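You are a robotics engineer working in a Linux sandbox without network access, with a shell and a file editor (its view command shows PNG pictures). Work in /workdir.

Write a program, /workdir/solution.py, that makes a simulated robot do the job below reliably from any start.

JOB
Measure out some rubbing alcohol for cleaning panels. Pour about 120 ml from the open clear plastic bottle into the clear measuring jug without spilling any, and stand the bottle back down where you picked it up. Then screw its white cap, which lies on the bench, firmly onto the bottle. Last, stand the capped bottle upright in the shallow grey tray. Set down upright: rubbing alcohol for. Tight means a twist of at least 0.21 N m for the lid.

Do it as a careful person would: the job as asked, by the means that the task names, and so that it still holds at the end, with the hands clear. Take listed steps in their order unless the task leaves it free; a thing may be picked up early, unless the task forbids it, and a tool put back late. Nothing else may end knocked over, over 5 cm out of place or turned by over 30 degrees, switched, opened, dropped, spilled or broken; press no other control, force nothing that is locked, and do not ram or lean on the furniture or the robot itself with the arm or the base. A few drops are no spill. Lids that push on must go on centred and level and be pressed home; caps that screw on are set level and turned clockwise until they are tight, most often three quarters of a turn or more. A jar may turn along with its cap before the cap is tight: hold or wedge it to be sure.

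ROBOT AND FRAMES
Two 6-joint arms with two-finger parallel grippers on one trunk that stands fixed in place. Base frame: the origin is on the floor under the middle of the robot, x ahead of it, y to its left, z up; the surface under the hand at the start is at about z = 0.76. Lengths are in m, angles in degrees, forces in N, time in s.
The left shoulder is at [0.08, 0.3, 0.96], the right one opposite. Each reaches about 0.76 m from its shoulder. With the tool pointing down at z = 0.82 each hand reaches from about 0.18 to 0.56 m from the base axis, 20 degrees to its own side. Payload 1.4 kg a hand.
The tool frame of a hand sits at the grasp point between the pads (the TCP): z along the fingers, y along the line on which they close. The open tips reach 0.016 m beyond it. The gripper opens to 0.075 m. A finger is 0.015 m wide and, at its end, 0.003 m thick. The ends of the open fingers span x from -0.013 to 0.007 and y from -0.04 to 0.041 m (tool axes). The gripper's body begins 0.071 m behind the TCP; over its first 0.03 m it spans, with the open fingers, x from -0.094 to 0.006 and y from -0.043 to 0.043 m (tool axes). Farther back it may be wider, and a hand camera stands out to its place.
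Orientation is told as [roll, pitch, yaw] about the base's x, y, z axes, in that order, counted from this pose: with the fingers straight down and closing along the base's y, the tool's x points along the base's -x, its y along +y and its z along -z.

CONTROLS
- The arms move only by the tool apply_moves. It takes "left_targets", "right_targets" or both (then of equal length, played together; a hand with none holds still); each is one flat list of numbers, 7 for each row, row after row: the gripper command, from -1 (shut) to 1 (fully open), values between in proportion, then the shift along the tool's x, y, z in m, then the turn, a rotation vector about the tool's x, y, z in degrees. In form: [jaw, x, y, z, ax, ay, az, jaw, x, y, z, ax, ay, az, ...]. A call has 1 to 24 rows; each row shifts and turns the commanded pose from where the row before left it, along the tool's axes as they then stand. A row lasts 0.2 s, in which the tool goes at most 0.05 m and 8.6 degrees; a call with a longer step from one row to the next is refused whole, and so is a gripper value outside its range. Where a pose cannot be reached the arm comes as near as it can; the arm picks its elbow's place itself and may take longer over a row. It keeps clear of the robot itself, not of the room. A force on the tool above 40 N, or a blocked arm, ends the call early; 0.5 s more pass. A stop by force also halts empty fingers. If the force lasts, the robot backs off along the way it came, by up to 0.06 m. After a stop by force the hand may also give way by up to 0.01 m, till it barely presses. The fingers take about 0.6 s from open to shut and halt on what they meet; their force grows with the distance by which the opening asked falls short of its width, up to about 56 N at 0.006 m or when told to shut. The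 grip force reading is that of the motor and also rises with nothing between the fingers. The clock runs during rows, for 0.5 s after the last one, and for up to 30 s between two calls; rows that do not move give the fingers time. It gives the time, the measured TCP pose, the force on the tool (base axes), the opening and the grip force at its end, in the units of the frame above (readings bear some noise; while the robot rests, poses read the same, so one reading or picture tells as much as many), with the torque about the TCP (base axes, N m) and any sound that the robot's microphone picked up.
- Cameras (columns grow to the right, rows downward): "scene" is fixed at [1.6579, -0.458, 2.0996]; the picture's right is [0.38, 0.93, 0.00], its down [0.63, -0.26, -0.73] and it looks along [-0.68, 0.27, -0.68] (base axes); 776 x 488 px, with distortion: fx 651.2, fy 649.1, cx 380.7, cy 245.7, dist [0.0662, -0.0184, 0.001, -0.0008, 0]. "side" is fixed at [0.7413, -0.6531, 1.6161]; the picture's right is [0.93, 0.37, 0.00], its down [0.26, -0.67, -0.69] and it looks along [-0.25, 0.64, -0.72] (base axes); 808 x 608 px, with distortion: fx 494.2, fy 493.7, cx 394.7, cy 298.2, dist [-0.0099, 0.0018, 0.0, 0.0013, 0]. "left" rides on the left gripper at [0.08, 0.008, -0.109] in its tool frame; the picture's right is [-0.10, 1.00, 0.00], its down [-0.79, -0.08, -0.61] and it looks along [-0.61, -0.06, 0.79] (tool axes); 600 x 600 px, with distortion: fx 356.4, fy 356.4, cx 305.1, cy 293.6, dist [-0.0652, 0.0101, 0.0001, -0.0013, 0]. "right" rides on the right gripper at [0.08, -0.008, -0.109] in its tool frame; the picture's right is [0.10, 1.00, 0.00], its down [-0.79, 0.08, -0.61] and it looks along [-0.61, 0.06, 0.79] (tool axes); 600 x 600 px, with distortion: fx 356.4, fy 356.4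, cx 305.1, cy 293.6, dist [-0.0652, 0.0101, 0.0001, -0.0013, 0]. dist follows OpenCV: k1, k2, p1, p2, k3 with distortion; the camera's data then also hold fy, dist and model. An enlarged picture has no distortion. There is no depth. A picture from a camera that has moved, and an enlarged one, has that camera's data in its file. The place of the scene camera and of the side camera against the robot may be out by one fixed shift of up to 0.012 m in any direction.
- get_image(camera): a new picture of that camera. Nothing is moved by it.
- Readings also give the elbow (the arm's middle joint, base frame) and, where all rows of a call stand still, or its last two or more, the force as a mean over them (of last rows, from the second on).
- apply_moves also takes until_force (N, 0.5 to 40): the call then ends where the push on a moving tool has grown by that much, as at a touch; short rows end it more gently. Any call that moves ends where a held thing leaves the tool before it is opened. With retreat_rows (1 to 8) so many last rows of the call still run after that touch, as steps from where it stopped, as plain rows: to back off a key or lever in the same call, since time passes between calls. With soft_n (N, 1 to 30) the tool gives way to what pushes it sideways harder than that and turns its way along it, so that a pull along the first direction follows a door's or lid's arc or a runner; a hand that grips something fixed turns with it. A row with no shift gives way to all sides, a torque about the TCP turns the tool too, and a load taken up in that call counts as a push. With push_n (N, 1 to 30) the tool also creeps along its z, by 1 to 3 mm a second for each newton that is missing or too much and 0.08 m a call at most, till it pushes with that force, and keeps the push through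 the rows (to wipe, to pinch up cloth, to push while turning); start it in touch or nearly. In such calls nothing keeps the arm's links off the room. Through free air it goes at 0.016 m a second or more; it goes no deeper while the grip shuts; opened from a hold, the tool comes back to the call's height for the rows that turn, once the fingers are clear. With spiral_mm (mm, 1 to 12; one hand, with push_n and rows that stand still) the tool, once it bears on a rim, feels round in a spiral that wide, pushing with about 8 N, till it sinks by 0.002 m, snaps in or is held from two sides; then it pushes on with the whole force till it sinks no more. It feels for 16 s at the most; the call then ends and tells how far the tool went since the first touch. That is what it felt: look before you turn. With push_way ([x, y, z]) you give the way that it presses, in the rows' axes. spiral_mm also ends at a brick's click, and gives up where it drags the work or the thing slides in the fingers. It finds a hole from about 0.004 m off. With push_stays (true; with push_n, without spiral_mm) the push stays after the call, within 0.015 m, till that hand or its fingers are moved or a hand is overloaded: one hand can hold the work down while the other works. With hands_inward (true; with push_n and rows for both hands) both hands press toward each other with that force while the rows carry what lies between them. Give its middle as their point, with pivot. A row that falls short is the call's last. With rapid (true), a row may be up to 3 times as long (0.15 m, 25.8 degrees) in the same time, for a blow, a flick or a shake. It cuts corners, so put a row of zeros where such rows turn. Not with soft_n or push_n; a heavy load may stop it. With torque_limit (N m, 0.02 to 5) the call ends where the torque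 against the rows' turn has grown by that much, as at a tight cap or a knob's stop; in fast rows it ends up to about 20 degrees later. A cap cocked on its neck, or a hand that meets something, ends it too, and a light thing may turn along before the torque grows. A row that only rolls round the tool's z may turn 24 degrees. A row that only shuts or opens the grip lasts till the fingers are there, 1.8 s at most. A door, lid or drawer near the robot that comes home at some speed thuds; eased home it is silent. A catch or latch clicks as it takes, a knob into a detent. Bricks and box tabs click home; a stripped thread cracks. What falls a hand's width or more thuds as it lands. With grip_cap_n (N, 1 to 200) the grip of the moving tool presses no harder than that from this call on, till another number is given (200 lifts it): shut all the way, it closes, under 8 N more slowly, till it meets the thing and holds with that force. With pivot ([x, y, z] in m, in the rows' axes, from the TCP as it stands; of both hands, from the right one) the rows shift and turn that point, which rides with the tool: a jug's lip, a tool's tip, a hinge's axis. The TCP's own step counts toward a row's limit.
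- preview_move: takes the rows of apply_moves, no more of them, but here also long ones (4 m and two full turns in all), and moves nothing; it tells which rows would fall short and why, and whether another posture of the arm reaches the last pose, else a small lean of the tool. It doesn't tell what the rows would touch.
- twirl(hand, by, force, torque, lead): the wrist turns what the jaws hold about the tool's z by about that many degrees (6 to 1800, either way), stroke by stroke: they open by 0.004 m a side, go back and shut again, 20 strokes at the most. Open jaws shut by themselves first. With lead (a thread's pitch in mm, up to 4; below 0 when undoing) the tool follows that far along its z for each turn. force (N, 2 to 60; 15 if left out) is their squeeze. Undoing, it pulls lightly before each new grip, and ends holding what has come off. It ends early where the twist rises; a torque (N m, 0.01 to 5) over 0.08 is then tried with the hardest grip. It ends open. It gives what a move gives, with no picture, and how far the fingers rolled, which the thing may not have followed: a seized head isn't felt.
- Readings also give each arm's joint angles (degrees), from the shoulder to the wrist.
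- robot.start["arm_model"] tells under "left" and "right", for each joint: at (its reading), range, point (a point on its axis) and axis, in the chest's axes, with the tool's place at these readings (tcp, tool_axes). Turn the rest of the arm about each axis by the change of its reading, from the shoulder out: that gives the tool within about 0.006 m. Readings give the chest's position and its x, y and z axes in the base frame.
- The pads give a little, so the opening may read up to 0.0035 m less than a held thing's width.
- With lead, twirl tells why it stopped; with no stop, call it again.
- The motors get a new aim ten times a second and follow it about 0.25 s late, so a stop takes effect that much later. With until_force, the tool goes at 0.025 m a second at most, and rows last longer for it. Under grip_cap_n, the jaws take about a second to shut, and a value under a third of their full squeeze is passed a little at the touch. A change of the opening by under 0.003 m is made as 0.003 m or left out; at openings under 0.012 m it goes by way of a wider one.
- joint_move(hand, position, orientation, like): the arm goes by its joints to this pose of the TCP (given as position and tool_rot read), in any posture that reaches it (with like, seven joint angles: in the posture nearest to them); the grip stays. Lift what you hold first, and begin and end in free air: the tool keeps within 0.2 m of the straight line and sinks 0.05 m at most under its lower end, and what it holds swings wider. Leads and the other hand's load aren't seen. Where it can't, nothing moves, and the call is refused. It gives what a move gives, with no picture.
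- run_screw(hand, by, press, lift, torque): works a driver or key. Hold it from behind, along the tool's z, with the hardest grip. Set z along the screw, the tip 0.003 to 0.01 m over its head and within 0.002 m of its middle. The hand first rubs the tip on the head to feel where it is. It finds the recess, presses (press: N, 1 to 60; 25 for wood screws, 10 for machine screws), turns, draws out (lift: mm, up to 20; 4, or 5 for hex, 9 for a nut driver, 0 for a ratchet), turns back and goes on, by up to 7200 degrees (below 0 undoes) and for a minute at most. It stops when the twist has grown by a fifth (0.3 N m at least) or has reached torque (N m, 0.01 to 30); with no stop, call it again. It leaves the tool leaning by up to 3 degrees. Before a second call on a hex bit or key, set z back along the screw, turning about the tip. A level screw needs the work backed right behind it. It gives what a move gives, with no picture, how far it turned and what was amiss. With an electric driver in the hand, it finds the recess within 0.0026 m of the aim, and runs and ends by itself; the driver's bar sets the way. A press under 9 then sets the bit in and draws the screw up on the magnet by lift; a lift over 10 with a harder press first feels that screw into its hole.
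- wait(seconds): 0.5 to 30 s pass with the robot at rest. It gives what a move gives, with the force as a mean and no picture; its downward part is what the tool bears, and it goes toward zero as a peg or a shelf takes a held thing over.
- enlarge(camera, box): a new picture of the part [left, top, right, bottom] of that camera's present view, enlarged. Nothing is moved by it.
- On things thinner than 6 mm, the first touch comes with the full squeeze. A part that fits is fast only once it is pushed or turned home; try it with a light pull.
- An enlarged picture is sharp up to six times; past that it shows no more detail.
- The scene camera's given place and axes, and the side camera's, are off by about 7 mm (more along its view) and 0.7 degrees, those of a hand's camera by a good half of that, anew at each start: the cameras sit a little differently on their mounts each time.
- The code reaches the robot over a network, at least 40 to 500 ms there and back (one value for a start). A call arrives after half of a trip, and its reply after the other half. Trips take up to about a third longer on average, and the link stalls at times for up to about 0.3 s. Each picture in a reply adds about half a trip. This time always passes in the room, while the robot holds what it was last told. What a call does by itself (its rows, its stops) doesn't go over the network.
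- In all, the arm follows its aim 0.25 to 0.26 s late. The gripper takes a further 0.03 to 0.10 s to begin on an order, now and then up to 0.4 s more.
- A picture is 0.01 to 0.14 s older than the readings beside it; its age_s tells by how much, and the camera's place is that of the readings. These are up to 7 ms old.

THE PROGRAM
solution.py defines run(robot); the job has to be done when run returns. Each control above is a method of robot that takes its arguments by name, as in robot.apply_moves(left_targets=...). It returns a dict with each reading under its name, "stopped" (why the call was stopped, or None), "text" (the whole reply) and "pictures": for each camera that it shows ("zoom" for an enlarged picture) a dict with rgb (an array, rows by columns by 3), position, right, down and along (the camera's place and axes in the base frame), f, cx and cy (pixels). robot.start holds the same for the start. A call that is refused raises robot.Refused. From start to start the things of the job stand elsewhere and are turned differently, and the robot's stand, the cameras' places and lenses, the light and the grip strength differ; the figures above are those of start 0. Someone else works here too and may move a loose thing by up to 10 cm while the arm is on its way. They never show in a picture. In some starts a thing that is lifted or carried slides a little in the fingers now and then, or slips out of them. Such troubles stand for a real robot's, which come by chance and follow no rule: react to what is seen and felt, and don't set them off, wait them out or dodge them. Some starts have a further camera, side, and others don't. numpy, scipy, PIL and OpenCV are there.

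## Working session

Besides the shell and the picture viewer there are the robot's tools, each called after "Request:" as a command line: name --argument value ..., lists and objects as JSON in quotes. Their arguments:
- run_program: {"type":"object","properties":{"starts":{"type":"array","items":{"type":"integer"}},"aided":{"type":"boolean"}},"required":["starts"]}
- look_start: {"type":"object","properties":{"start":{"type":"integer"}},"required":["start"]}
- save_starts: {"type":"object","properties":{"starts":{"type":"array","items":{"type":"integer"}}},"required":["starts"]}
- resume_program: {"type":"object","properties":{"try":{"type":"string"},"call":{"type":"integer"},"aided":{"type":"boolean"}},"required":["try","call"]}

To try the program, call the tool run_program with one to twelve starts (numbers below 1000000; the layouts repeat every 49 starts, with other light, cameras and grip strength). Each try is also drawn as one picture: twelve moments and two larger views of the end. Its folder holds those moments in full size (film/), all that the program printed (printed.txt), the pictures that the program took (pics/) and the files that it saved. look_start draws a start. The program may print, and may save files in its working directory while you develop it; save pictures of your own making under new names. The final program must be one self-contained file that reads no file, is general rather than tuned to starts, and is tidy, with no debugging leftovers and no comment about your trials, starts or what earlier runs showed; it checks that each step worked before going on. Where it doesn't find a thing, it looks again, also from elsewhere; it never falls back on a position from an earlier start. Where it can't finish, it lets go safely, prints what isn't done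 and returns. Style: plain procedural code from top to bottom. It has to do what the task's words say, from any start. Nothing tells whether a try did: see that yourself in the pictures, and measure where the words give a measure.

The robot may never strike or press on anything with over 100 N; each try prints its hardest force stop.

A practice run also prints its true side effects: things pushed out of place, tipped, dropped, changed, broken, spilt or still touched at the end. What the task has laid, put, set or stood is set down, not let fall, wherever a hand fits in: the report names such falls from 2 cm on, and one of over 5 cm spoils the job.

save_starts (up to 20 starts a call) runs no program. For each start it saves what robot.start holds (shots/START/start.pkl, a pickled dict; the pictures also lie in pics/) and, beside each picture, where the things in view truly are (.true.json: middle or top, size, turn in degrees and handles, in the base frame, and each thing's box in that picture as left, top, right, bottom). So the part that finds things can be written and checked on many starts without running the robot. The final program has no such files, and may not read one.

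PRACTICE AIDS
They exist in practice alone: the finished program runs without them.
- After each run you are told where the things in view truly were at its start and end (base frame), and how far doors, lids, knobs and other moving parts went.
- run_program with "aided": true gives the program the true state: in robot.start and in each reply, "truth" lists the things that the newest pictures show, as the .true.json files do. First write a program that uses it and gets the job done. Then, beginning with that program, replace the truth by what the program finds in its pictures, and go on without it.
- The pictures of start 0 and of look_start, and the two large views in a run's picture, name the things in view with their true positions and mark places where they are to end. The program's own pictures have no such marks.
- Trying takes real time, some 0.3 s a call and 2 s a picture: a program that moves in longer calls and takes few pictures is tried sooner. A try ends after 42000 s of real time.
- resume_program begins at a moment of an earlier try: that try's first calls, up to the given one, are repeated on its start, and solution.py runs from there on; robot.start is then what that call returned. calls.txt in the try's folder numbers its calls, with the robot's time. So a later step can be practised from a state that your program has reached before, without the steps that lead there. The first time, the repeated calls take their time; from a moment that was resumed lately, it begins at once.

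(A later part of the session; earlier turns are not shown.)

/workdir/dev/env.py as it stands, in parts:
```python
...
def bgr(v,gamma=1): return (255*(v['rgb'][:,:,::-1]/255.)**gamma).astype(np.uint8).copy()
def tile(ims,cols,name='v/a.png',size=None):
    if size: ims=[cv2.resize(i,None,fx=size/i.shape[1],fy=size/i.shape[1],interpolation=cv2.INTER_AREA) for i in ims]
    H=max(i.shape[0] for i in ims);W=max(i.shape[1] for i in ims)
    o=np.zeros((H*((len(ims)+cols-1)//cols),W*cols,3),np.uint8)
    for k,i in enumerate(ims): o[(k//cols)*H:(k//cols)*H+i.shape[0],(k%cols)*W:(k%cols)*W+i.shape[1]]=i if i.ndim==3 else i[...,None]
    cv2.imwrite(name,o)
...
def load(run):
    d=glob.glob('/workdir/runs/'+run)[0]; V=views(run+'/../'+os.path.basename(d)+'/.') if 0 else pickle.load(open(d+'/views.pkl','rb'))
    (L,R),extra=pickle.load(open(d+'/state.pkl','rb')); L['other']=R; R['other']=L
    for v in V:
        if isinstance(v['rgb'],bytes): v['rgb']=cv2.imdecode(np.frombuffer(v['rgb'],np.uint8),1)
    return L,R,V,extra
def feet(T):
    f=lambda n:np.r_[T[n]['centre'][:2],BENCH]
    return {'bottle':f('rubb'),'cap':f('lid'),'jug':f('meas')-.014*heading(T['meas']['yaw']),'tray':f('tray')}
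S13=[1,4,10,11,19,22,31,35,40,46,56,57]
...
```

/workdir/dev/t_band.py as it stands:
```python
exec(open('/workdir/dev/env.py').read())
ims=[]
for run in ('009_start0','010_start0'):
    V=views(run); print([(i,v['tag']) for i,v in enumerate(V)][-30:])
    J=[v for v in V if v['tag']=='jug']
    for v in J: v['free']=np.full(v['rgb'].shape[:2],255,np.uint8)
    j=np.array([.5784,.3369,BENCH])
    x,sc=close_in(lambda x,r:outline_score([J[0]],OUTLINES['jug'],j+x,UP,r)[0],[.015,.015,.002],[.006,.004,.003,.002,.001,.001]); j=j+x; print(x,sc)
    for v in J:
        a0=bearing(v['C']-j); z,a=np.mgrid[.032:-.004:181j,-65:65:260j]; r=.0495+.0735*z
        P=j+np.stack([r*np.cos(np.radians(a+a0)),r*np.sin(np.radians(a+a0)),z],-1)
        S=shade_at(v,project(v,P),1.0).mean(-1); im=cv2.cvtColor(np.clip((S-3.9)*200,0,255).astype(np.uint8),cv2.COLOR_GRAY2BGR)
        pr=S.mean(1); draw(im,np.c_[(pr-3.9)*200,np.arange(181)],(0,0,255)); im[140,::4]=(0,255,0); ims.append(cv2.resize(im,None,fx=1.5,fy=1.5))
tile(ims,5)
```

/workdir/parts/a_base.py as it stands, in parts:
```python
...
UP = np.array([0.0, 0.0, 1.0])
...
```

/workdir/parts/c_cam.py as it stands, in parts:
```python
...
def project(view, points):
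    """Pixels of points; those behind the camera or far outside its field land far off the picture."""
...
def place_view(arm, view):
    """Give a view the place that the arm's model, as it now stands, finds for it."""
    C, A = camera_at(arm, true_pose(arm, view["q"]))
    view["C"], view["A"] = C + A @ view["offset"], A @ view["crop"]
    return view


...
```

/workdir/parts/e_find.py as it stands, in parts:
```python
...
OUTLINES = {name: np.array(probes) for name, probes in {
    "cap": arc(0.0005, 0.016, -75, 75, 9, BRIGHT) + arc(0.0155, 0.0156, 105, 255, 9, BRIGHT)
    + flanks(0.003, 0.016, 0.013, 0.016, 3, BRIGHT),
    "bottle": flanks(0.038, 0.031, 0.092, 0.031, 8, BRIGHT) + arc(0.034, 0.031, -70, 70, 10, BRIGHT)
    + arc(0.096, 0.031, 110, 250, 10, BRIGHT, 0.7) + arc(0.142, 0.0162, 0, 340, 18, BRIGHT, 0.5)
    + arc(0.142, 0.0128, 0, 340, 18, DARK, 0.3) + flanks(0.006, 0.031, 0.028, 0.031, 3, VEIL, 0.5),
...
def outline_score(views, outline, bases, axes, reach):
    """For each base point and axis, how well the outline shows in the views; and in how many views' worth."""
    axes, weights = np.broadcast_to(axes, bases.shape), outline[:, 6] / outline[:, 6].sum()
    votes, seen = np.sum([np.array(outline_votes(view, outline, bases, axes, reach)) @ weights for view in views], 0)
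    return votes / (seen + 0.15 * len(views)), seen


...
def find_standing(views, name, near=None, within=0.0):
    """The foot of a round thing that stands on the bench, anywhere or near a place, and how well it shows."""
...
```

View /workdir/v/a.png

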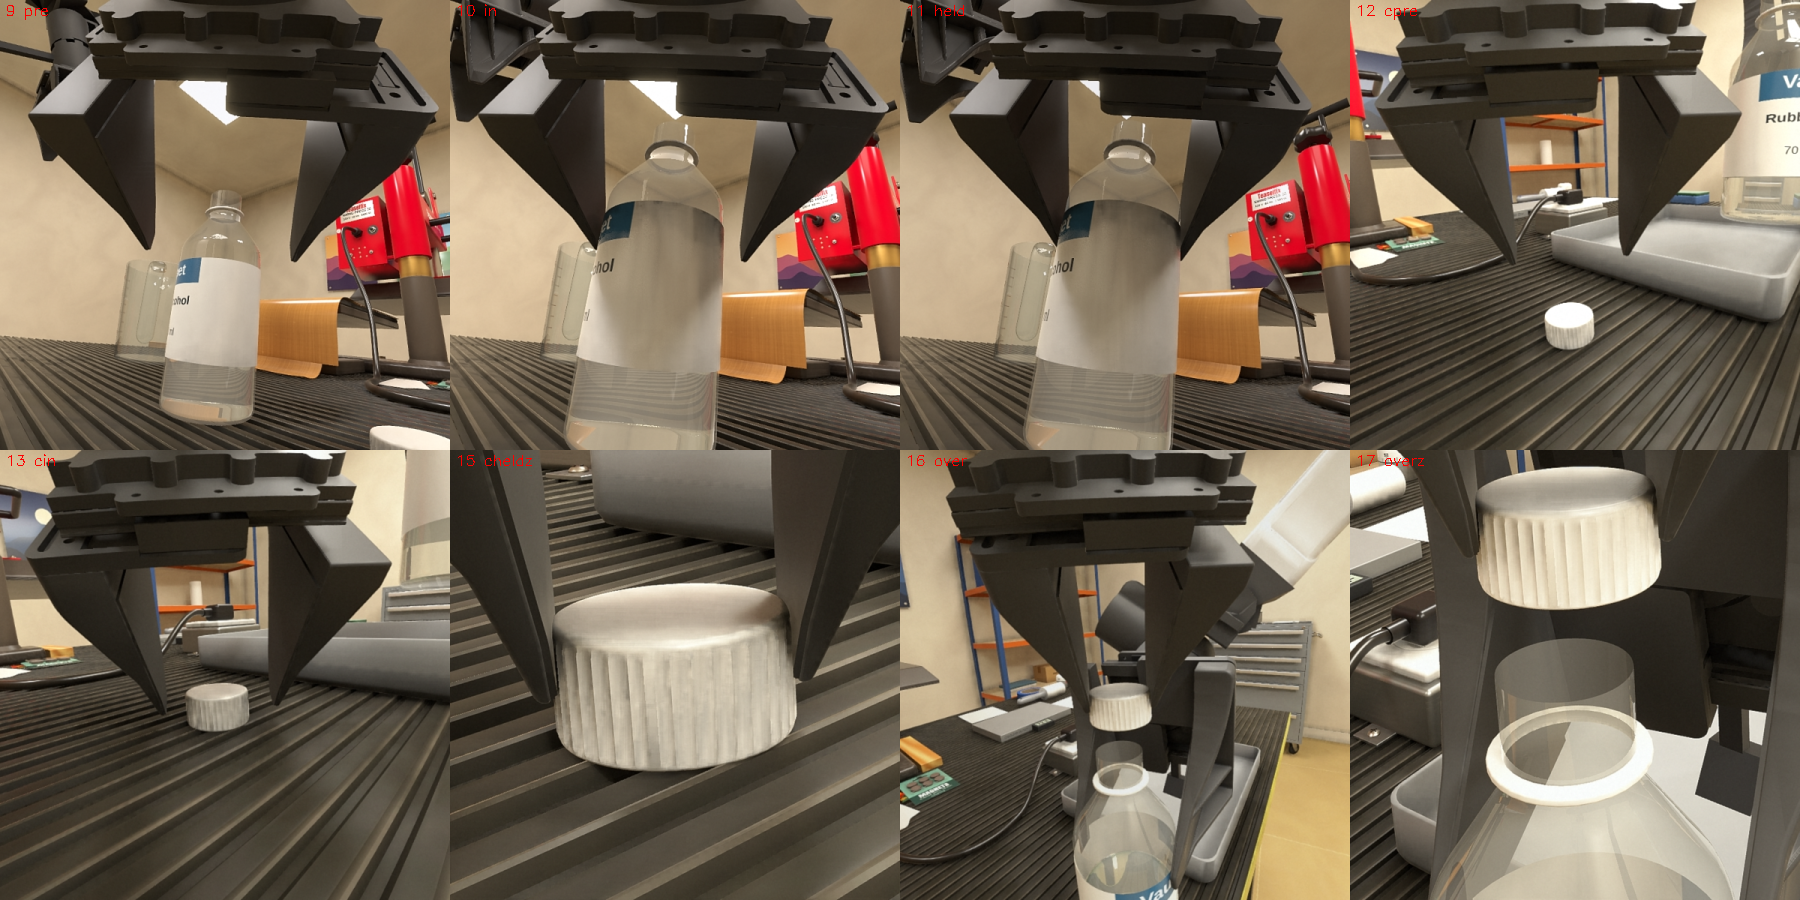

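```bash
cd /workdir && python3 dev/t_band.py && cp v/a.png v/b.png && python3 dev/vw.py 010 4 450 jug watch
```

```text
[(4, 'cal'), (5, 'cal'), (6, 'cal'), (7, 'cal'), (8, 'pre0'), (9, 'pre'), (10, 'in'), (11, 'held'), (12, 'watch'), (13, 'jug'), (14, 'jug'), (15, 'jug'), (16, 'jug'), (17, 'jug'), (18, 'flow'), (19, 'jug'), (20, 'pour'), (21, 'watch'), (22, 'jug'), (23, 'jug'), (24, 'jug'), (25, 'jug'), (26, 'after'), (27, 'b'), (28, 'jw'), (29, 'jz'), (30, 'jw'), (31, 'jz'), (32, 'jw'), (33, 'jz')]
[-0.0008  0.0028  0.0001] 0.32788451919930267
[(0, 'watch'), (1, 'lip'), (2, 'lip'), (3, 'jug'), (4, 'lip'), (5, 'lip'), (6, 'jug'), (7, 'lip'), (8, 'jug'), (9, 'lip'), (10, 'watch'), (11, 'jug'), (12, 'held'), (13, 'bottle')]
[ 0.0045  0.0165 -0.0004] 0.2167805153910666
```

View /workdir/v/b.png

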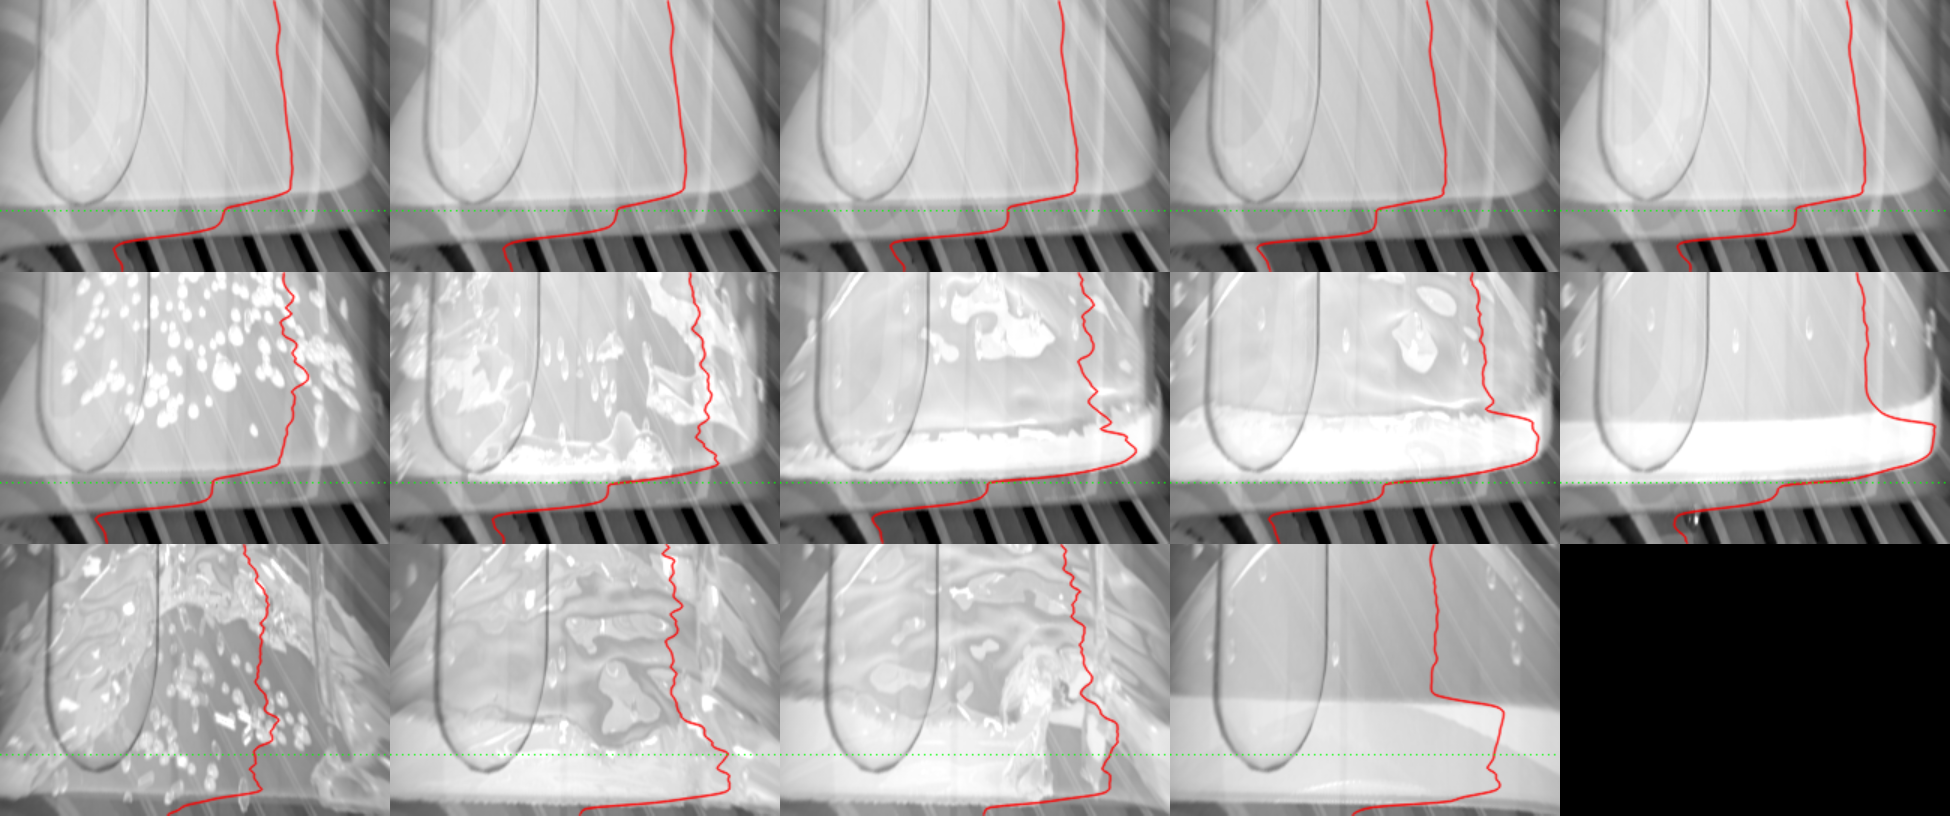

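View /workdir/v/a.png

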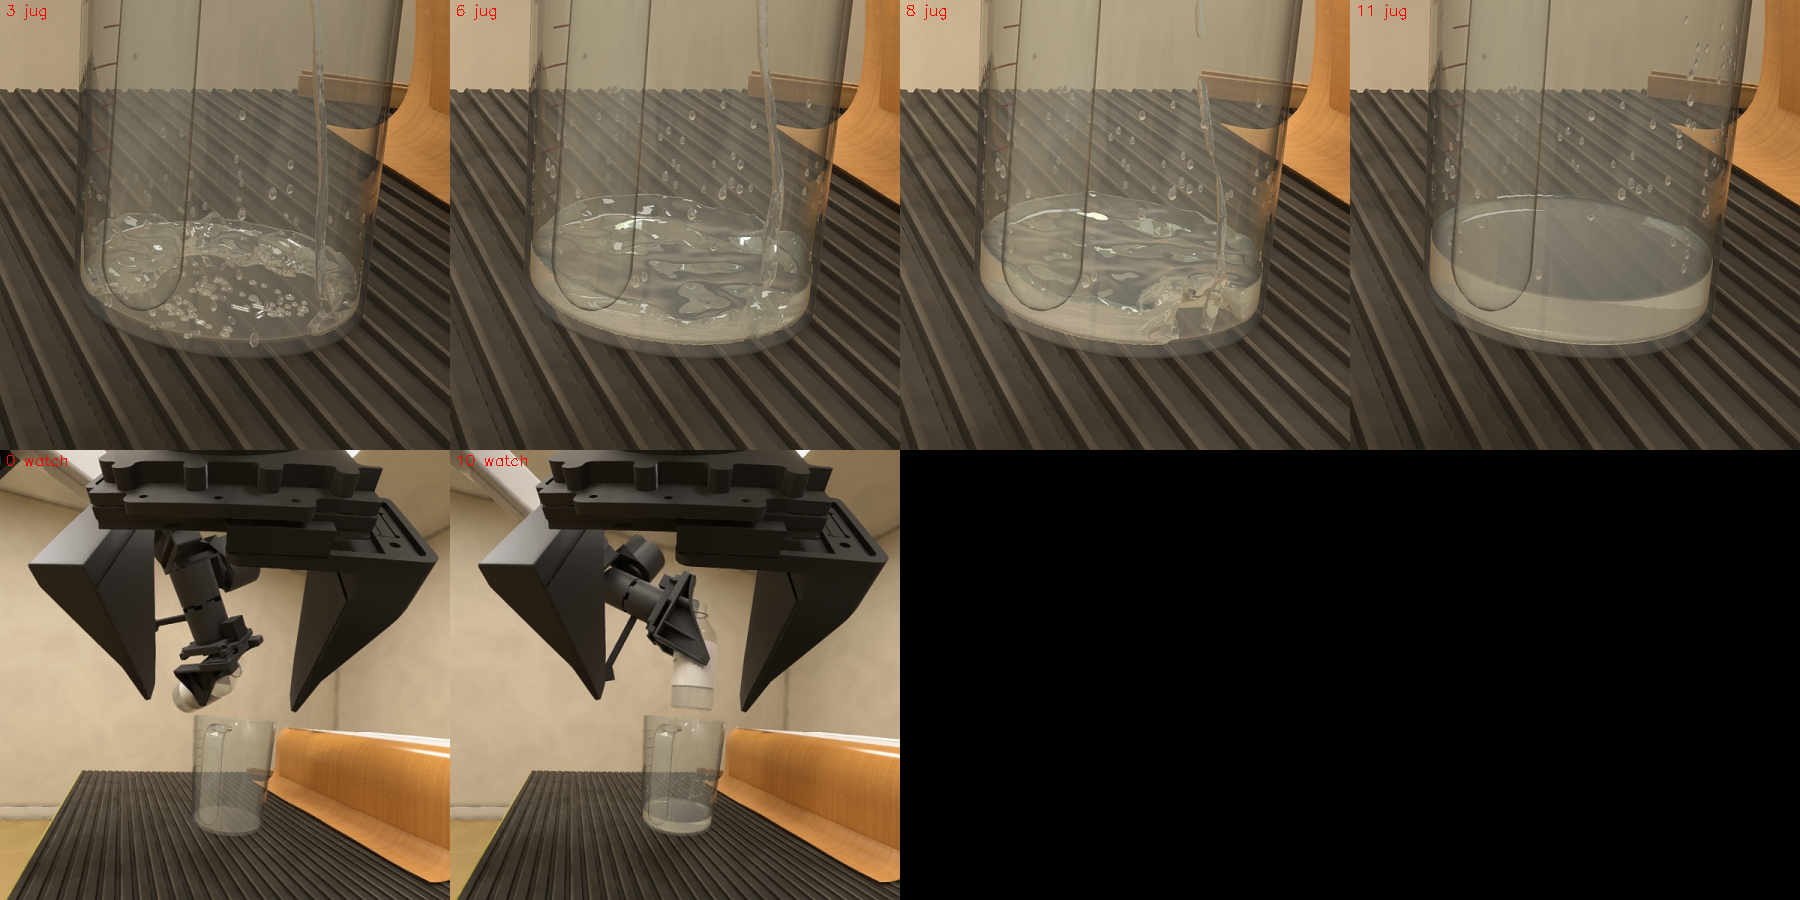

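```bash
cd /workdir && cat runs/009_start0/printed.txt | cut -c1-220 | tail -40; echo; cat runs/010_start0/printed.txt | cut -c1-220; tail -32 runs/010_start0/calls.txt | cut -c1-160; cat dev/x4.py | tail -16
```

```text
left True [ 0.1911 -0.0796  0.2817  1.6424  1.9179 -1.6525]
left True [ 0.1549  0.3505  0.2699  1.8546  1.8477 -1.6478]
left True [-0.327   0.4236  0.334   2.3184  1.7776 -2.0778]
left True [ 0.2443  1.2387  0.1202  1.3884  2.2526 -1.5579]
right True [-0.1877 -0.4721 -0.801  -5.0038 -0.4076  1.4365]
right True [-0.063   0.9359 -1.1788 -6.3099 -0.4643  1.7477]
right True [-0.8457  1.6768 -1.2533 -7.2913 -0.7192  0.8287]
right True [ 0.0412  0.913  -0.9297 -6.8853 -0.3571  1.7033]
in 44.7 l [0.4795 0.0816 0.8325] gap 0.0749 0.0 [-1.2, 1.5, 2.5] [-0.03, -0.08, -0.01] None ([0.474, 0.085, 0.839], 0, -140.0) ([0.48, -0.03, 0.768], 0, -90.0) []
shut 47.8 l [0.4794 0.0818 0.8307] gap 0.0582 21.7 [-1.3, 1.3, 1.8] [0.04, -0.03, 0.02] None ([0.474, 0.085, 0.839], 0, -140.0) ([0.48, -0.03, 0.768], 0, -90.0) []
lift 50.8 l [0.4707 0.0875 0.9064] gap 0.0582 21.0 [0.2, -0.5, -8.0] [-0.08, -0.13, 0.03] None ([0.464, 0.091, 0.914], 3, -139.0) ([0.48, -0.03, 0.768], 0, -90.0) []
lift 53.6 l [0.4706 0.0867 0.9064] gap 0.0582 21.1 [-0.4, 0.5, -4.3] [-0.04, -0.09, -0.04] None ([0.464, 0.091, 0.914], 2, -139.0) ([0.48, -0.03, 0.768], 0, -90.0) []
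over 61.3 l [0.5949 0.2562 0.9709] gap 0.0582 21.1 [2.3, 0.3, 0.1] [0.11, 0.1, 0.05] None ([0.588, 0.26, 0.977], 50, -117.0) ([0.48, -0.03, 0.768], 0, -90.0) []
over 64.3 l [0.5901 0.2558 0.966 ] gap 0.0582 21.0 [2.3, -0.2, -1.6] [0.03, 0.03, 0.06] None ([0.583, 0.26, 0.972], 50, -117.0) ([0.48, -0.03, 0.768], 0, -90.0) []
(array([0.4675, 0.1011, 0.901 ]), array([[-0.2866, -0.9163,  0.2797],
       [-0.6558,  0.4005,  0.64  ],
       [-0.6984,  0.    , -0.7157]]))
tilt 70 model 70.1 81.0 l [0.5917 0.239  0.9605] gap 0.0582 21.2 [-0.5, -0.1, 0.7] [0.06, 0.07, -0.05] None ([0.585, 0.245, 0.964], 70, -135.0) ([0.48, -0.03, 0.768], 0, -90.0) []
tilt 78 model 78.0 87.3 l [0.5919 0.2374 0.971 ] gap 0.0582 20.6 [0.3, 0.1, 0.1] [0.04, 0.05, -0.01] None ([0.586, 0.243, 0.974], 78, -147.0) ([0.48, -0.03, 0.768], 0, -90.0) []
tilt 80 model 80.1 93.0 l [0.5916 0.2369 0.9751] gap 0.0582 21.0 [1.1, -0.7, 0.0] [0.07, -0.01, 0.07] None ([0.585, 0.243, 0.978], 80, -152.0) ([0.48, -0.03, 0.768], 0, -90.0) []
tilt 82 model 82.0 98.4 l [0.5916 0.2361 0.9774] gap 0.0582 21.8 [-0.1, -0.1, -0.5] [0.08, 0.04, -0.02] None ([0.585, 0.243, 0.98], 82, -155.0) ([0.48, -0.03, 0.768], 0, -90.0) []
tilt 84 model 84.0 104.2 l [0.5917 0.2364 0.9803] gap 0.0582 21.4 [-2.4, -0.5, -0.3] [0.1, 0.1, 0.02] None ([0.585, 0.242, 0.983], 84, -159.0) ([0.48, -0.03, 0.768], 0, -90.0) []
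tilt 86 model 86.2 110.5 l [0.592  0.2351 0.9862] gap 0.0582 20.8 [1.1, -0.5, 0.6] [0.01, 0.1, 0.0] None ([0.586, 0.242, 0.988], 86, -165.0) ([0.48, -0.03, 0.768], 0, -90.0) []
tilt 88 model 87.7 115.9 l [0.5918 0.2354 0.9865] gap 0.0582 21.2 [-1.8, -0.7, 0.1] [0.07, 0.06, 0.06] None ([0.586, 0.241, 0.988], 88, -169.0) ([0.48, -0.03, 0.768], 0, -90.0) []
tilt 90 model 90.0 121.3 l [0.5919 0.2353 0.9912] gap 0.0582 20.8 [-0.6, 0.1, -0.7] [0.03, 0.1, 0.0] None ([0.586, 0.241, 0.993], 90, -175.0) ([0.48, -0.03, 0.768], 0, -90.0) []
above 144.7 l [0.4782 0.0823 0.842 ] gap 0.0579 20.6 [0.0, 0.4, -1.8] [-0.01, -0.11, -0.05] None ([0.473, 0.086, 0.849], 2, -139.0) ([0.48, -0.03, 0.768], 0, -90.0) []
down 146.1 l [0.478  0.0826 0.841 ] gap 0.0579 20.9 [-1.6, 0.9, 0.7] [0.03, 0.01, -0.01] None ([0.473, 0.087, 0.849], 2, -139.0) ([0.48, -0.03, 0.768], 0, -90.0) []
down 147.5 l [0.4769 0.0826 0.8353] gap 0.0579 21.0 [-2.0, 1.4, 0.5] [0.03, 0.08, -0.03] None ([0.472, 0.087, 0.843], 1, -139.0) ([0.48, -0.03, 0.768], 0, -90.0) []
down 148.9 l [0.4775 0.0825 0.8316] gap 0.0579 20.8 [-1.9, 2.2, 2.4] [0.1, 0.06, -0.02] None ([0.472, 0.087, 0.839], 1, -139.0) ([0.48, -0.03, 0.768], 0, -90.0) []
down 150.3 l [0.4795 0.0813 0.8312] gap 0.0579 20.7 [-3.0, 0.7, 1.9] [0.07, 0.07, -0.03] None ([0.474, 0.086, 0.839], 0, -139.0) ([0.48, -0.03, 0.768], 0, -90.0) []
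down 152.2 l [0.4814 0.0802 0.8314] gap 0.0579 22.1 [-2.7, 1.9, 3.3] [0.09, 0.04, 0.01] None ([0.477, 0.085, 0.84], 1, -139.0) ([0.48, -0.03, 0.768], 0, -90.0) []
open 154.1 l [0.4822 0.0798 0.8324] gap 0.0749 0.1 [-2.7, 2.2, 2.7] [0.1, 0.08, -0.02] None ([0.475, 0.085, 0.839], 0, -138.0) ([0.48, -0.03, 0.768], 0, -90.0) []
back 156.2 l [0.4202 0.1108 0.8385] gap 0.0749 0.1 [4.3, -1.7, -5.8] [-0.03, 0.01, -0.04] None ([0.475, 0.085, 0.839], 0, -138.0) ([0.48, -0.03, 0.768], 0, -90.0) []

up 78.9 tilt 0.3 lip [ 0.0043 -0.0112  0.1816] 13.573250532150269
72 90.1 tilt 71.6 lip [ 0.0027 -0.0123  0.0754] 38.92209601402283
92 93.3 tilt 91.6 lip [ 0.0035 -0.0115  0.047 ] 129.47264575958252
97 96.0 tilt 96.8 lip [ 0.0037 -0.0099  0.0465] 412.0927093029022
45 100.2 tilt 46.2 lip [ 0.0045 -0.0127  0.1239] 798.2506663799286
0 104.8 tilt 1.7 lip [ 0.0072 -0.0118  0.1703] 814.9566974639893
38 69.6 s apply_moves
39 71.3 s wait
40 71.7 s get_image
41 72.4 s enlarge
42 74.0 s apply_moves
43 77.8 s apply_moves
44 78.9 s apply_moves
45 80.5 s apply_moves
46 82.2 s wait
47 86.0 s apply_moves
48 87.0 s apply_moves
49 88.1 s apply_moves
50 90.1 s apply_moves
51 90.4 s get_image
52 90.8 s enlarge
53 93.3 s apply_moves
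54 93.6 s enlarge
55 94.0 s enlarge
56 94.4 s enlarge
57 96.0 s apply_moves
58 96.3 s enlarge
59 96.8 s enlarge
60 97.2 s enlarge
61 97.6 s enlarge
62 100.2 s apply_moves
63 100.4 s enlarge
64 103.0 s apply_moves
65 104.8 s wait
66 105.1 s get_image
67 105.5 s enlarge
68 105.9 s get_image
69 106.4 s enlarge
def run(robot):
  L,R=setup(robot)
  try:
    quick_cal(L,R)
    sv=make_view(robot.start['pictures']['side'])
    P=np.array([.36,-.2,1.02])
    d=unit(P-sv['C']); az=bearing(d); el=np.degrees(np.arcsin(d[2]))
    for roll,jaw in ((0,JAW),(90,JAW),(-90,JAW),(0,0.03)):
        Rt=aim(az+180,90+el,roll)
        goq(R,(P,Rt)); set_jaw(R,jaw)
        u=project(sv,P+[0,0,.12]); r=150
        v=make_view(robot.enlarge(camera='side',box=[int(u[0]-r),int(u[1]-r),int(u[0]+r),int(u[1]+r)])['pictures']['zoom']); v['pose']=pose_now(R); v['tag']='geo'; v['P']=chain(R,joints_now(R)); VIEWS.append(v)
    set_jaw(R,JAW)
  finally:
    pickle.dump(VIEWS,open('views.pkl','wb'))
```

```bash
cd /workdir && cat runs/012_start0/printed.txt | cut -c1-260 | tail -62; python3 - <<'E'
import pickle
s=pickle.load(open('shots/0/start.pkl','rb')); print(s.keys()); print(s['text'][:1500]); print(s['arm_model']['left'])
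E
```

```text
left True [ 0.1911 -0.0796  0.2817  1.6424  1.9179 -1.6525]
left True [ 0.1571  0.279   0.2489  1.6953  1.9286 -1.5868]
left True [-0.6182  0.3109  0.3393  2.2669  1.6202 -2.3178]
left True [ 0.076   1.1457  0.125   1.3353  2.1423 -1.678 ]
right True [-0.1811 -0.4705 -0.7958 -4.9714 -0.529   1.4293]
right True [-0.0631  0.9231 -1.1863 -6.3147 -0.5803  1.7588]
right True [-0.9357  1.6986 -1.2557 -7.1033 -0.8721  0.7739]
right True [-0.1522  0.8964 -0.9212 -6.6491 -0.5611  1.5558]
in 45.7 [0.4717 0.0827 0.8478] az 43 gap 0.0749 0.0 [-2.8, -2.3, 0.9] [0.09, -0.05, -0.03] o 0.05 B ([0.474, 0.085, 0.839], 0, -140.0) C ([0.48, -0.03, 0.768], 0, -90.0) 50.0 None []
shut 48.7 [0.4716 0.0845 0.8485] az 43 gap 0.0598 22.0 [-0.9, -1.7, 1.3] [-0.03, 0.05, -0.05] o 0.03 B ([0.475, 0.084, 0.839], 1, -140.0) C ([0.48, -0.03, 0.768], 0, -90.0) 50.0 None []
lift 51.4 [0.4643 0.0769 0.893 ] az 43 gap 0.0598 21.4 [0.1, 0.5, -4.7] [0.07, -0.05, 0.03] o 0.02 B ([0.467, 0.076, 0.882], 4, -139.0) C ([0.48, -0.03, 0.768], 0, -90.0) 49.0 None []
parked 55.9 [ 0.4011 -0.1758  0.9119] az 69 gap 0.0598 21.1 [-1.9, 2.0, -3.9] [-0.07, -0.01, -0.1] o 0.02 B ([0.402, -0.168, 0.902], 4, -113.0) C ([0.48, -0.03, 0.768], 0, -90.0) 23.0 None []
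in 73.7 [ 0.4754 -0.027   0.7788] az -38 gap 0.055 0.0 [-4.3, 4.1, 0.4] [-0.11, -0.04, -0.02] o -0.05 B ([0.403, -0.169, 0.903], 4, -113.0) C ([0.48, -0.03, 0.768], 0, -90.0) 23.0 None []
shut 77.4 [ 0.4753 -0.0264  0.7785] az -38 gap 0.0307 16.4 [0.6, -0.2, 1.0] [0.04, 0.08, -0.02] o -0.05 B ([0.403, -0.169, 0.903], 4, -113.0) C ([0.479, -0.031, 0.768], 0, -90.0) 23.0 None []
up 83.0 [0.3616 0.0469 1.0429] az -50 gap 0.0307 16.7 [0.2, -1.2, -1.8] [-0.06, -0.01, 0.04] o -0.05 B ([0.403, -0.169, 0.903], 4, -113.0) C ([0.361, 0.042, 1.031], 0, -101.0) 12.0 None []
there 89.3 [ 0.4007 -0.0019  0.9099] az 100 gap 0.0598 22.0 [3.7, -0.6, -2.2] [-0.07, 0.1, -0.04] o 0.05 B ([0.398, 0.002, 0.899], 2, -83.0) C ([0.361, 0.042, 1.032], 0, -101.0) 342.0 None []
over 94.1 [0.3969 0.003  1.0157] az -50 gap 0.0307 16.6 [1.2, -0.3, 1.4] [0.01, 0.04, -0.01] o -0.04 B ([0.398, 0.002, 0.899], 2, -83.0) C ([0.397, -0.001, 1.005], 0, -102.0) 341.0 None []
h 0.018 97.7 [0.398  0.0047 1.0069] az -50 gap 0.0307 16.4 [2.0, -2.7, 3.4] [0.06, 0.12, 0.05] o -0.01 B ([0.398, 0.002, 0.899], 2, -83.0) C ([0.397, 0.0, 0.996], 0, -102.0) 341.0 None []
h 0.014 99.2 [0.399  0.006  1.0034] az -50 gap 0.0307 16.8 [0.9, -1.3, 2.4] [0.09, 0.06, 0.12] o -0.01 B ([0.398, 0.002, 0.899], 2, -83.0) C ([0.398, 0.001, 0.993], 0, -102.0) 341.0 None []
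h 0.012 100.4 [0.3995 0.0076 0.9996] az -50 gap 0.0307 16.4 [2.8, -1.3, 2.4] [0.07, 0.05, 0.01] o 0.03 B ([0.398, 0.002, 0.899], 2, -83.0) C ([0.399, 0.002, 0.988], 1, -102.0) 341.0 None []
h 0.010 101.8 [0.3988 0.0081 0.998 ] az -50 gap 0.0307 16.6 [2.1, -3.5, 2.1] [0.05, 0.06, 0.02] o 0.0 B ([0.398, 0.002, 0.899], 2, -83.0) C ([0.398, 0.003, 0.987], 1, -102.0) 341.0 None []
h 0.008 102.8 [0.3986 0.0076 0.9975] az -50 gap 0.0307 16.5 [-0.2, -0.9, 0.5] [0.04, -0.05, 0.04] o -0.04 B ([0.398, 0.002, 0.899], 2, -83.0) C ([0.398, 0.003, 0.986], 0, -102.0) 341.0 None []
h 0.005 104.0 [0.3996 0.0072 0.9971] az -50 gap 0.0307 16.8 [3.6, -3.6, 2.6] [0.1, 0.06, 0.05] o -0.02 B ([0.398, 0.002, 0.899], 2, -83.0) C ([0.399, 0.002, 0.986], 0, -102.0) 341.0 None []
h 0.002 106.1 [0.3995 0.0054 0.995 ] az -50 gap 0.0307 16.8 [1.5, -0.7, 4.0] [0.07, 0.08, -0.02] o 0.03 B ([0.397, 0.001, 0.897], 2, -83.0) C ([0.4, 0.001, 0.984], 1, -102.0) 341.0 None []
h -0.001 107.9 [0.3998 0.0036 0.9933] az -50 gap 0.0307 16.4 [2.7, -1.5, 5.1] [0.05, 0.12, -0.04] o 0.04 B ([0.399, 0.001, 0.896], 2, -83.0) C ([0.401, 0.0, 0.983], 1, -101.0) 342.0 None []
h -0.003 109.9 [0.4002 0.0028 0.9903] az -50 gap 0.0307 16.8 [2.0, -1.2, 5.1] [0.01, 0.08, -0.01] o 0.0 B ([0.399, -0.001, 0.893], 1, -83.0) C ([0.402, -0.001, 0.98], 2, -101.0) 342.0 None []
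h -0.004 112.1 [0.4001 0.002  0.9865] az -50 gap 0.0307 15.9 [0.1, 0.0, 5.7] [0.02, 0.05, 0.06] o 0.03 B ([0.399, -0.003, 0.89], 1, -84.0) C ([0.402, -0.002, 0.977], 2, -102.0) 342.0 None []
turn 114.8 [0.4002 0.0043 0.9764] az -70 gap 0.0307 16.4 [-5.8, 1.9, -0.2] [-0.03, 0.0, 0.11] o -0.08 B ([0.397, -0.002, 0.89], 1, -83.0) C ([0.398, -0.002, 0.967], 1, -121.0) 322.0 None []
turn 117.0 [0.4013 0.0044 0.976 ] az -90 gap 0.0307 16.9 [-3.7, 2.0, 1.8] [-0.08, 0.18, 0.09] o -0.01 B ([0.396, -0.001, 0.889], 1, -82.0) C ([0.397, -0.002, 0.967], 1, -141.0) 301.0 None []
turn 119.2 [0.4023 0.0056 0.975 ] az -110 gap 0.0307 17.7 [-4.4, 0.8, 0.3] [0.01, 0.25, 0.13] o -0.03 B ([0.395, 0.0, 0.889], 0, -82.0) C ([0.395, 0.001, 0.966], 0, -161.0) 281.0 None []
open 121.0 [0.3976 0.011  0.9636] az -110 gap 0.0438 0.4 [-1.9, 1.5, -0.7] [-0.09, 0.04, 0.03] o -0.03 B ([0.393, 0.002, 0.891], 1, -82.0) C ([0.394, 0.001, 0.968], 1, -161.0) 281.0 None []
regrip 129.8 [0.3913 0.0065 0.9813] az -50 gap 0.0307 25.9 [3.5, -2.4, 1.4] [0.09, 0.13, 0.05] o -0.04 B ([0.393, 0.002, 0.893], 1, -81.0) C ([0.394, 0.001, 0.97], 1, -161.0) 280.0 None []
turn 132.0 [0.3937 0.0084 0.9836] az -69 gap 0.0307 26.2 [-4.9, 1.3, -3.9] [-0.04, 0.01, 0.14] o -0.04 B ([0.393, 0.004, 0.896], 2, -81.0) C ([0.393, 0.001, 0.973], 2, -180.0) 261.0 None []
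turn 134.3 [0.3971 0.0085 0.9843] az -89 gap 0.0307 26.2 [4.4, -1.3, 2.1] [0.02, 0.19, 0.02] o -0.03 B ([0.394, 0.004, 0.897], 2, -81.0) C ([0.393, 0.001, 0.973], 2, 160.0) 241.0 None []
turn 136.6 [0.4006 0.0083 0.9838] az -109 gap 0.0307 26.0 [-4.2, 1.8, -3.1] [0.06, 0.19, 0.05] o -0.01 B ([0.394, 0.005, 0.897], 2, -80.0) C ([0.393, 0.002, 0.973], 2, 141.0) 221.0 None []
open 138.4 [0.3991 0.008  0.9845] az -110 gap 0.0435 0.1 [-3.0, 0.5, -1.2] [0.02, -0.06, 0.05] o 0.05 B ([0.393, 0.004, 0.897], 2, -81.0) C ([0.393, 0.002, 0.973], 2, 140.0) 221.0 None []
regrip 144.9 [0.3911 0.0071 0.9841] az -50 gap 0.0307 26.2 [2.8, -1.0, 0.5] [0.03, -0.01, -0.05] o 0.03 B ([0.393, 0.004, 0.897], 2, -81.0) C ([0.393, 0.002, 0.974], 2, 140.0) 221.0 None []
turn 147.9 [0.3926 0.0094 0.9851] az -68 gap 0.0307 25.7 [-2.4, 1.9, -0.3] [-0.05, 0.1, 0.11] o 0.0 B ([0.392, 0.005, 0.899], 2, -80.0) C ([0.392, 0.003, 0.975], 2, 122.0) 202.0 None []
turn 150.1 [0.3966 0.0105 0.9849] az -89 gap 0.0307 25.7 [-6.6, 3.3, 0.0] [-0.03, -0.01, 0.12] o -0.01 B ([0.393, 0.005, 0.899], 2, -80.0) C ([0.392, 0.003, 0.975], 2, 101.0) 181.0 None []
turn 152.3 [0.3997 0.0087 0.9847] az -109 gap 0.0307 25.8 [-4.7, 2.5, -0.4] [0.03, 0.09, 0.06] o -0.01 B ([0.393, 0.005, 0.899], 2, -80.0) C ([0.392, 0.003, 0.975], 2, 81.0) 161.0 None []
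open 154.2 [0.3972 0.0093 0.9851] az -109 gap 0.0435 0.0 [-3.0, 0.5, -1.7] [0.06, -0.06, 0.07] o 0.06 B ([0.393, 0.005, 0.899], 1, -80.0) C ([0.392, 0.003, 0.975], 1, 81.0) 161.0 None []
regrip 162.5 [0.3888 0.0089 0.9857] az -50 gap 0.0304 27.2 [1.5, -1.3, 0.1] [-0.01, 0.03, 0.04] o 0.01 B ([0.392, 0.005, 0.9], 2, -80.0) C ([0.392, 0.003, 0.975], 2, 81.0) 161.0 None []
turn 164.7 [0.3909 0.0115 0.9875] az -68 gap 0.0304 26.8 [-3.0, 1.6, -4.2] [-0.11, -0.05, 0.13] o -0.02 B ([0.391, 0.007, 0.902], 2, -80.0) C ([0.391, 0.004, 0.977], 2, 62.0) 142.0 None []
turn 166.9 [0.3949 0.0122 0.9878] az -88 gap 0.0304 26.8 [0.3, -1.3, -1.1] [0.0, 0.1, 0.13] o 0.01 B ([0.392, 0.007, 0.902], 2, -80.0) C ([0.391, 0.004, 0.977], 2, 42.0) 122.0 None []
turn 169.2 [0.3992 0.0109 0.9872] az -109 gap 0.0304 26.3 [-4.5, 1.7, -4.4] [0.0, 0.05, 0.1] o 0.02 B ([0.392, 0.007, 0.902], 2, -80.0) C ([0.391, 0.004, 0.977], 2, 22.0) 102.0 None []
open 171.0 [0.3967 0.01   0.9882] az -109 gap 0.0435 0.1 [-1.9, 1.7, -1.6] [0.04, -0.09, 0.09] o 0.1 B ([0.393, 0.006, 0.901], 2, -80.0) C ([0.392, 0.004, 0.976], 2, 22.0) 102.0 None []
regrip 177.2 [0.3897 0.0094 0.9883] az -50 gap 0.0307 26.6 [-0.1, -0.5, -0.1] [0.04, 0.03, 0.11] o 0.03 B ([0.393, 0.006, 0.901], 2, -80.0) C ([0.392, 0.004, 0.976], 2, 22.0) 102.0 None []
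turn 179.8 [0.393  0.0116 0.9881] az -68 gap 0.0307 26.1 [-3.3, 0.7, 1.3] [0.04, -0.04, 0.29] o -0.15 B ([0.393, 0.006, 0.901], 2, -80.0) C ([0.392, 0.004, 0.976], 2, 3.0) 83.0 None []
turn 182.8 [0.3968 0.0116 0.9877] az -88 gap 0.0304 25.9 [-5.1, 1.2, -0.9] [-0.05, -0.03, 0.41] o -0.27 B ([0.392, 0.007, 0.901], 1, -84.0) C ([0.393, 0.006, 0.976], 1, -12.0) 72.0 None []
turn 185.0 [0.4008 0.0133 0.9872] az -108 gap 0.0304 25.2 [-4.9, 1.8, -0.2] [0.05, 0.11, 0.53] o -0.45 B ([0.392, 0.01, 0.9], 2, -94.0) C ([0.393, 0.008, 0.975], 2, -27.0) 67.0 None []
open 186.8 [0.3979 0.0104 0.9883] az -109 gap 0.0445 0.1 [0.0, 0.8, -0.7] [0.07, -0.11, 0.04] o 0.08 B ([0.393, 0.01, 0.9], 2, -94.0) C ([0.393, 0.008, 0.975], 2, -27.0) 67.0 None []
regrip 194.1 [0.3912 0.0142 0.9858] az -50 gap 0.0304 28.0 [-0.6, -0.2, -0.1] [0.03, -0.09, 0.13] o -0.07 B ([0.392, 0.01, 0.9], 2, -94.0) C ([0.393, 0.008, 0.975], 2, -27.0) 67.0 None []
STOPPED left 195.7 stopped in row 3 (left hand): the torque grew by the amount asked; the commanded pose is now the measured one
turn 195.7 [0.3912 0.0155 0.9855] az -53 gap 0.0304 26.6 [-0.8, -0.7, -0.9] [-0.07, -0.05, -0.07] o 0.11 B ([0.392, 0.01, 0.9], 2, -94.0) C ([0.393, 0.008, 0.975], 2, -27.0) 67.0 stopped in row 3 (left hand): the torque grew by the amount asked; the commanded 
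open 197.5 [0.3911 0.0154 0.9855] az -53 gap 0.0445 0.0 [-0.3, 0.8, 0.7] [-0.02, 0.0, -0.04] o 0.08 B ([0.392, 0.01, 0.9], 2, -94.0) C ([0.394, 0.008, 0.974], 2, -27.0) 67.0 None []
dict_keys(['stopped', 'text', 't', 'left_position', 'left_tool_rot', 'left_wrist_force', 'left_torque', 'left_finger_gap', 'left_finger_force', 'left_joint angles', 'left_elbow', 'right_position', 'right_tool_rot', 'right_wrist_force', 'right_torque', 'right_finger_gap', 'right_finger_force', 'right_joint angles', 'right_elbow', 'chest position', 'chest axes', 'pictures', 'arm_model'])
t: 0.0
left_position: [0.3982, 0.2979, 0.8946]
left_tool_rot: [-0.4, -0.2, -0.4]
left_wrist_force: [0.2, 0.6, -0.3]
left_torque: [0.02, 0.0, -0.01]
left_finger_gap: 0.0749
left_finger_force: 0.1
left_joint angles: [0.2, 26.2, 0.0, 91.7, 61.8, 89.6, -0.2]
left_elbow: [0.1971, 0.2989, 1.1969]
right_position: [0.4002, -0.3005, 0.8895]
right_tool_rot: [0.5, -0.5, 0.1]
right_wrist_force: [-0.2, 0.0, 0.1]
right_torque: [-0.02, 0.02, 0.02]
right_finger_gap: 0.0749
right_finger_force: 0.1
right_joint angles: [-0.3, 26.6, 0.0, 92.2, 60.7, 89.5, -0.3]
right_elbow: [0.1982, -0.3011, 1.196]
chest position: [-0.0001, 0.0, 0.96]
chest axes: [[1.0, 0.0, 0.0], [0.0, 1.0, 0.0], [0.0, 0.0, 1.0]]
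{'at': [0.21, 26.21, 0.0, 91.7, 61.85, 89.6, -0.19], 'range': [[-148.0, 173.0], [-88.0, 118.0], [0.0, 0.0], [2.0, 175.0], [-88.0, 88.0], [2.0, 178.0], [-118.0, 118.0]], 'point': [[0.06, 0.3, -0.0409], [0.08, 0.2999, 0.0], [0.08, 0.2999, 0.0], [0.1966, 0.2995, 0.2368], [0.4412, 0.2986, 0.1752], [0.481, 0.2985, 0.1013], [0.4417, 0.2984, 0.0659]], 'axis': [[0.0, 0.0, -1.0], [0.0036, 1.0, 0.0], [0.0, 0.0, 0.0], [0.0036, 1.0, 0.0], [0.0036, 1.0, 0.0], [1.0, -0.0036, 0.0041], [-0.0041, 0.0071, 1.0]], 'slides': [False, False, False, False, False, False, False], 'tcp': [0.3982, 0.2978, -0.0653], 'tool_axes': [[-1.0, 0.0068, -0.0042], [0.0069, 1.0, -0.007], [0.0041, -0.0071, -1.0]]}
```

```bash
cd /workdir && cat > dev/t_fill.py <<'E'
exec(open('/workdir/dev/env.py').read())
ims=[]
for s in S13:
    L,R,V,e=load(f'013_start{s}'); F=feet(e['truth'])
    v=place_view(L,[v for v in V if v['tag']=='peek'][0])
    p,sc=find_standing([v],'bottle',F['bottle'],.012)
    sp=np.mgrid[-.13:.131:.006,-.13:.131:.006].reshape(2,-1).T; sp=sp[np.hypot(*sp.T)>.04]; sp=np.c_[sp,0*sp[:,0]]+F['bottle']
    i=outline_score([v],OUTLINES['bottle'],sp,UP,.007)[0].argmax()
    print(s,((p-F['bottle'])*1000).round(1),round(sc,2),'false %.2f'%find_standing([v],'bottle',sp[i],.01)[1])
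    u=project(v,p+.08*UP).astype(int); im=bgr(v); im=cv2.copyMakeBorder(im,150,150,150,150,0)[u[1]+30:u[1]+270,u[0]+80:u[0]+220][::-1,::-1]
    ims.append(cv2.resize(im,None,fx=2.1,fy=2.1,interpolation=cv2.INTER_CUBIC))
tile(ims,6)
E
python3 dev/t_fill.py
```

```text
1 [0.3 1.1 0. ] 0.48 false 0.21
4 [ 0.2 -1.9  0. ] 0.42 false 0.19
10 [4.1 1.3 0. ] 0.45 false 0.17
11 [0.5 0.9 0. ] 0.43 false 0.16
19 [0.6 0.8 0. ] 0.41 false 0.22
22 [-1.6  2.4  0. ] 0.47 false 0.22
31 [0.7 1.9 0. ] 0.47 false 0.17
35 [-0.1  1.2  0. ] 0.47 false 0.21
40 [-1.5  1.5  0. ] 0.47 false 0.15
46 [-0.3  0.1  0. ] 0.46 false 0.13
56 [-2.5  1.6  0. ] 0.48 false 0.17
57 [-2.6 -1.   0. ] 0.44 false 0.15
```

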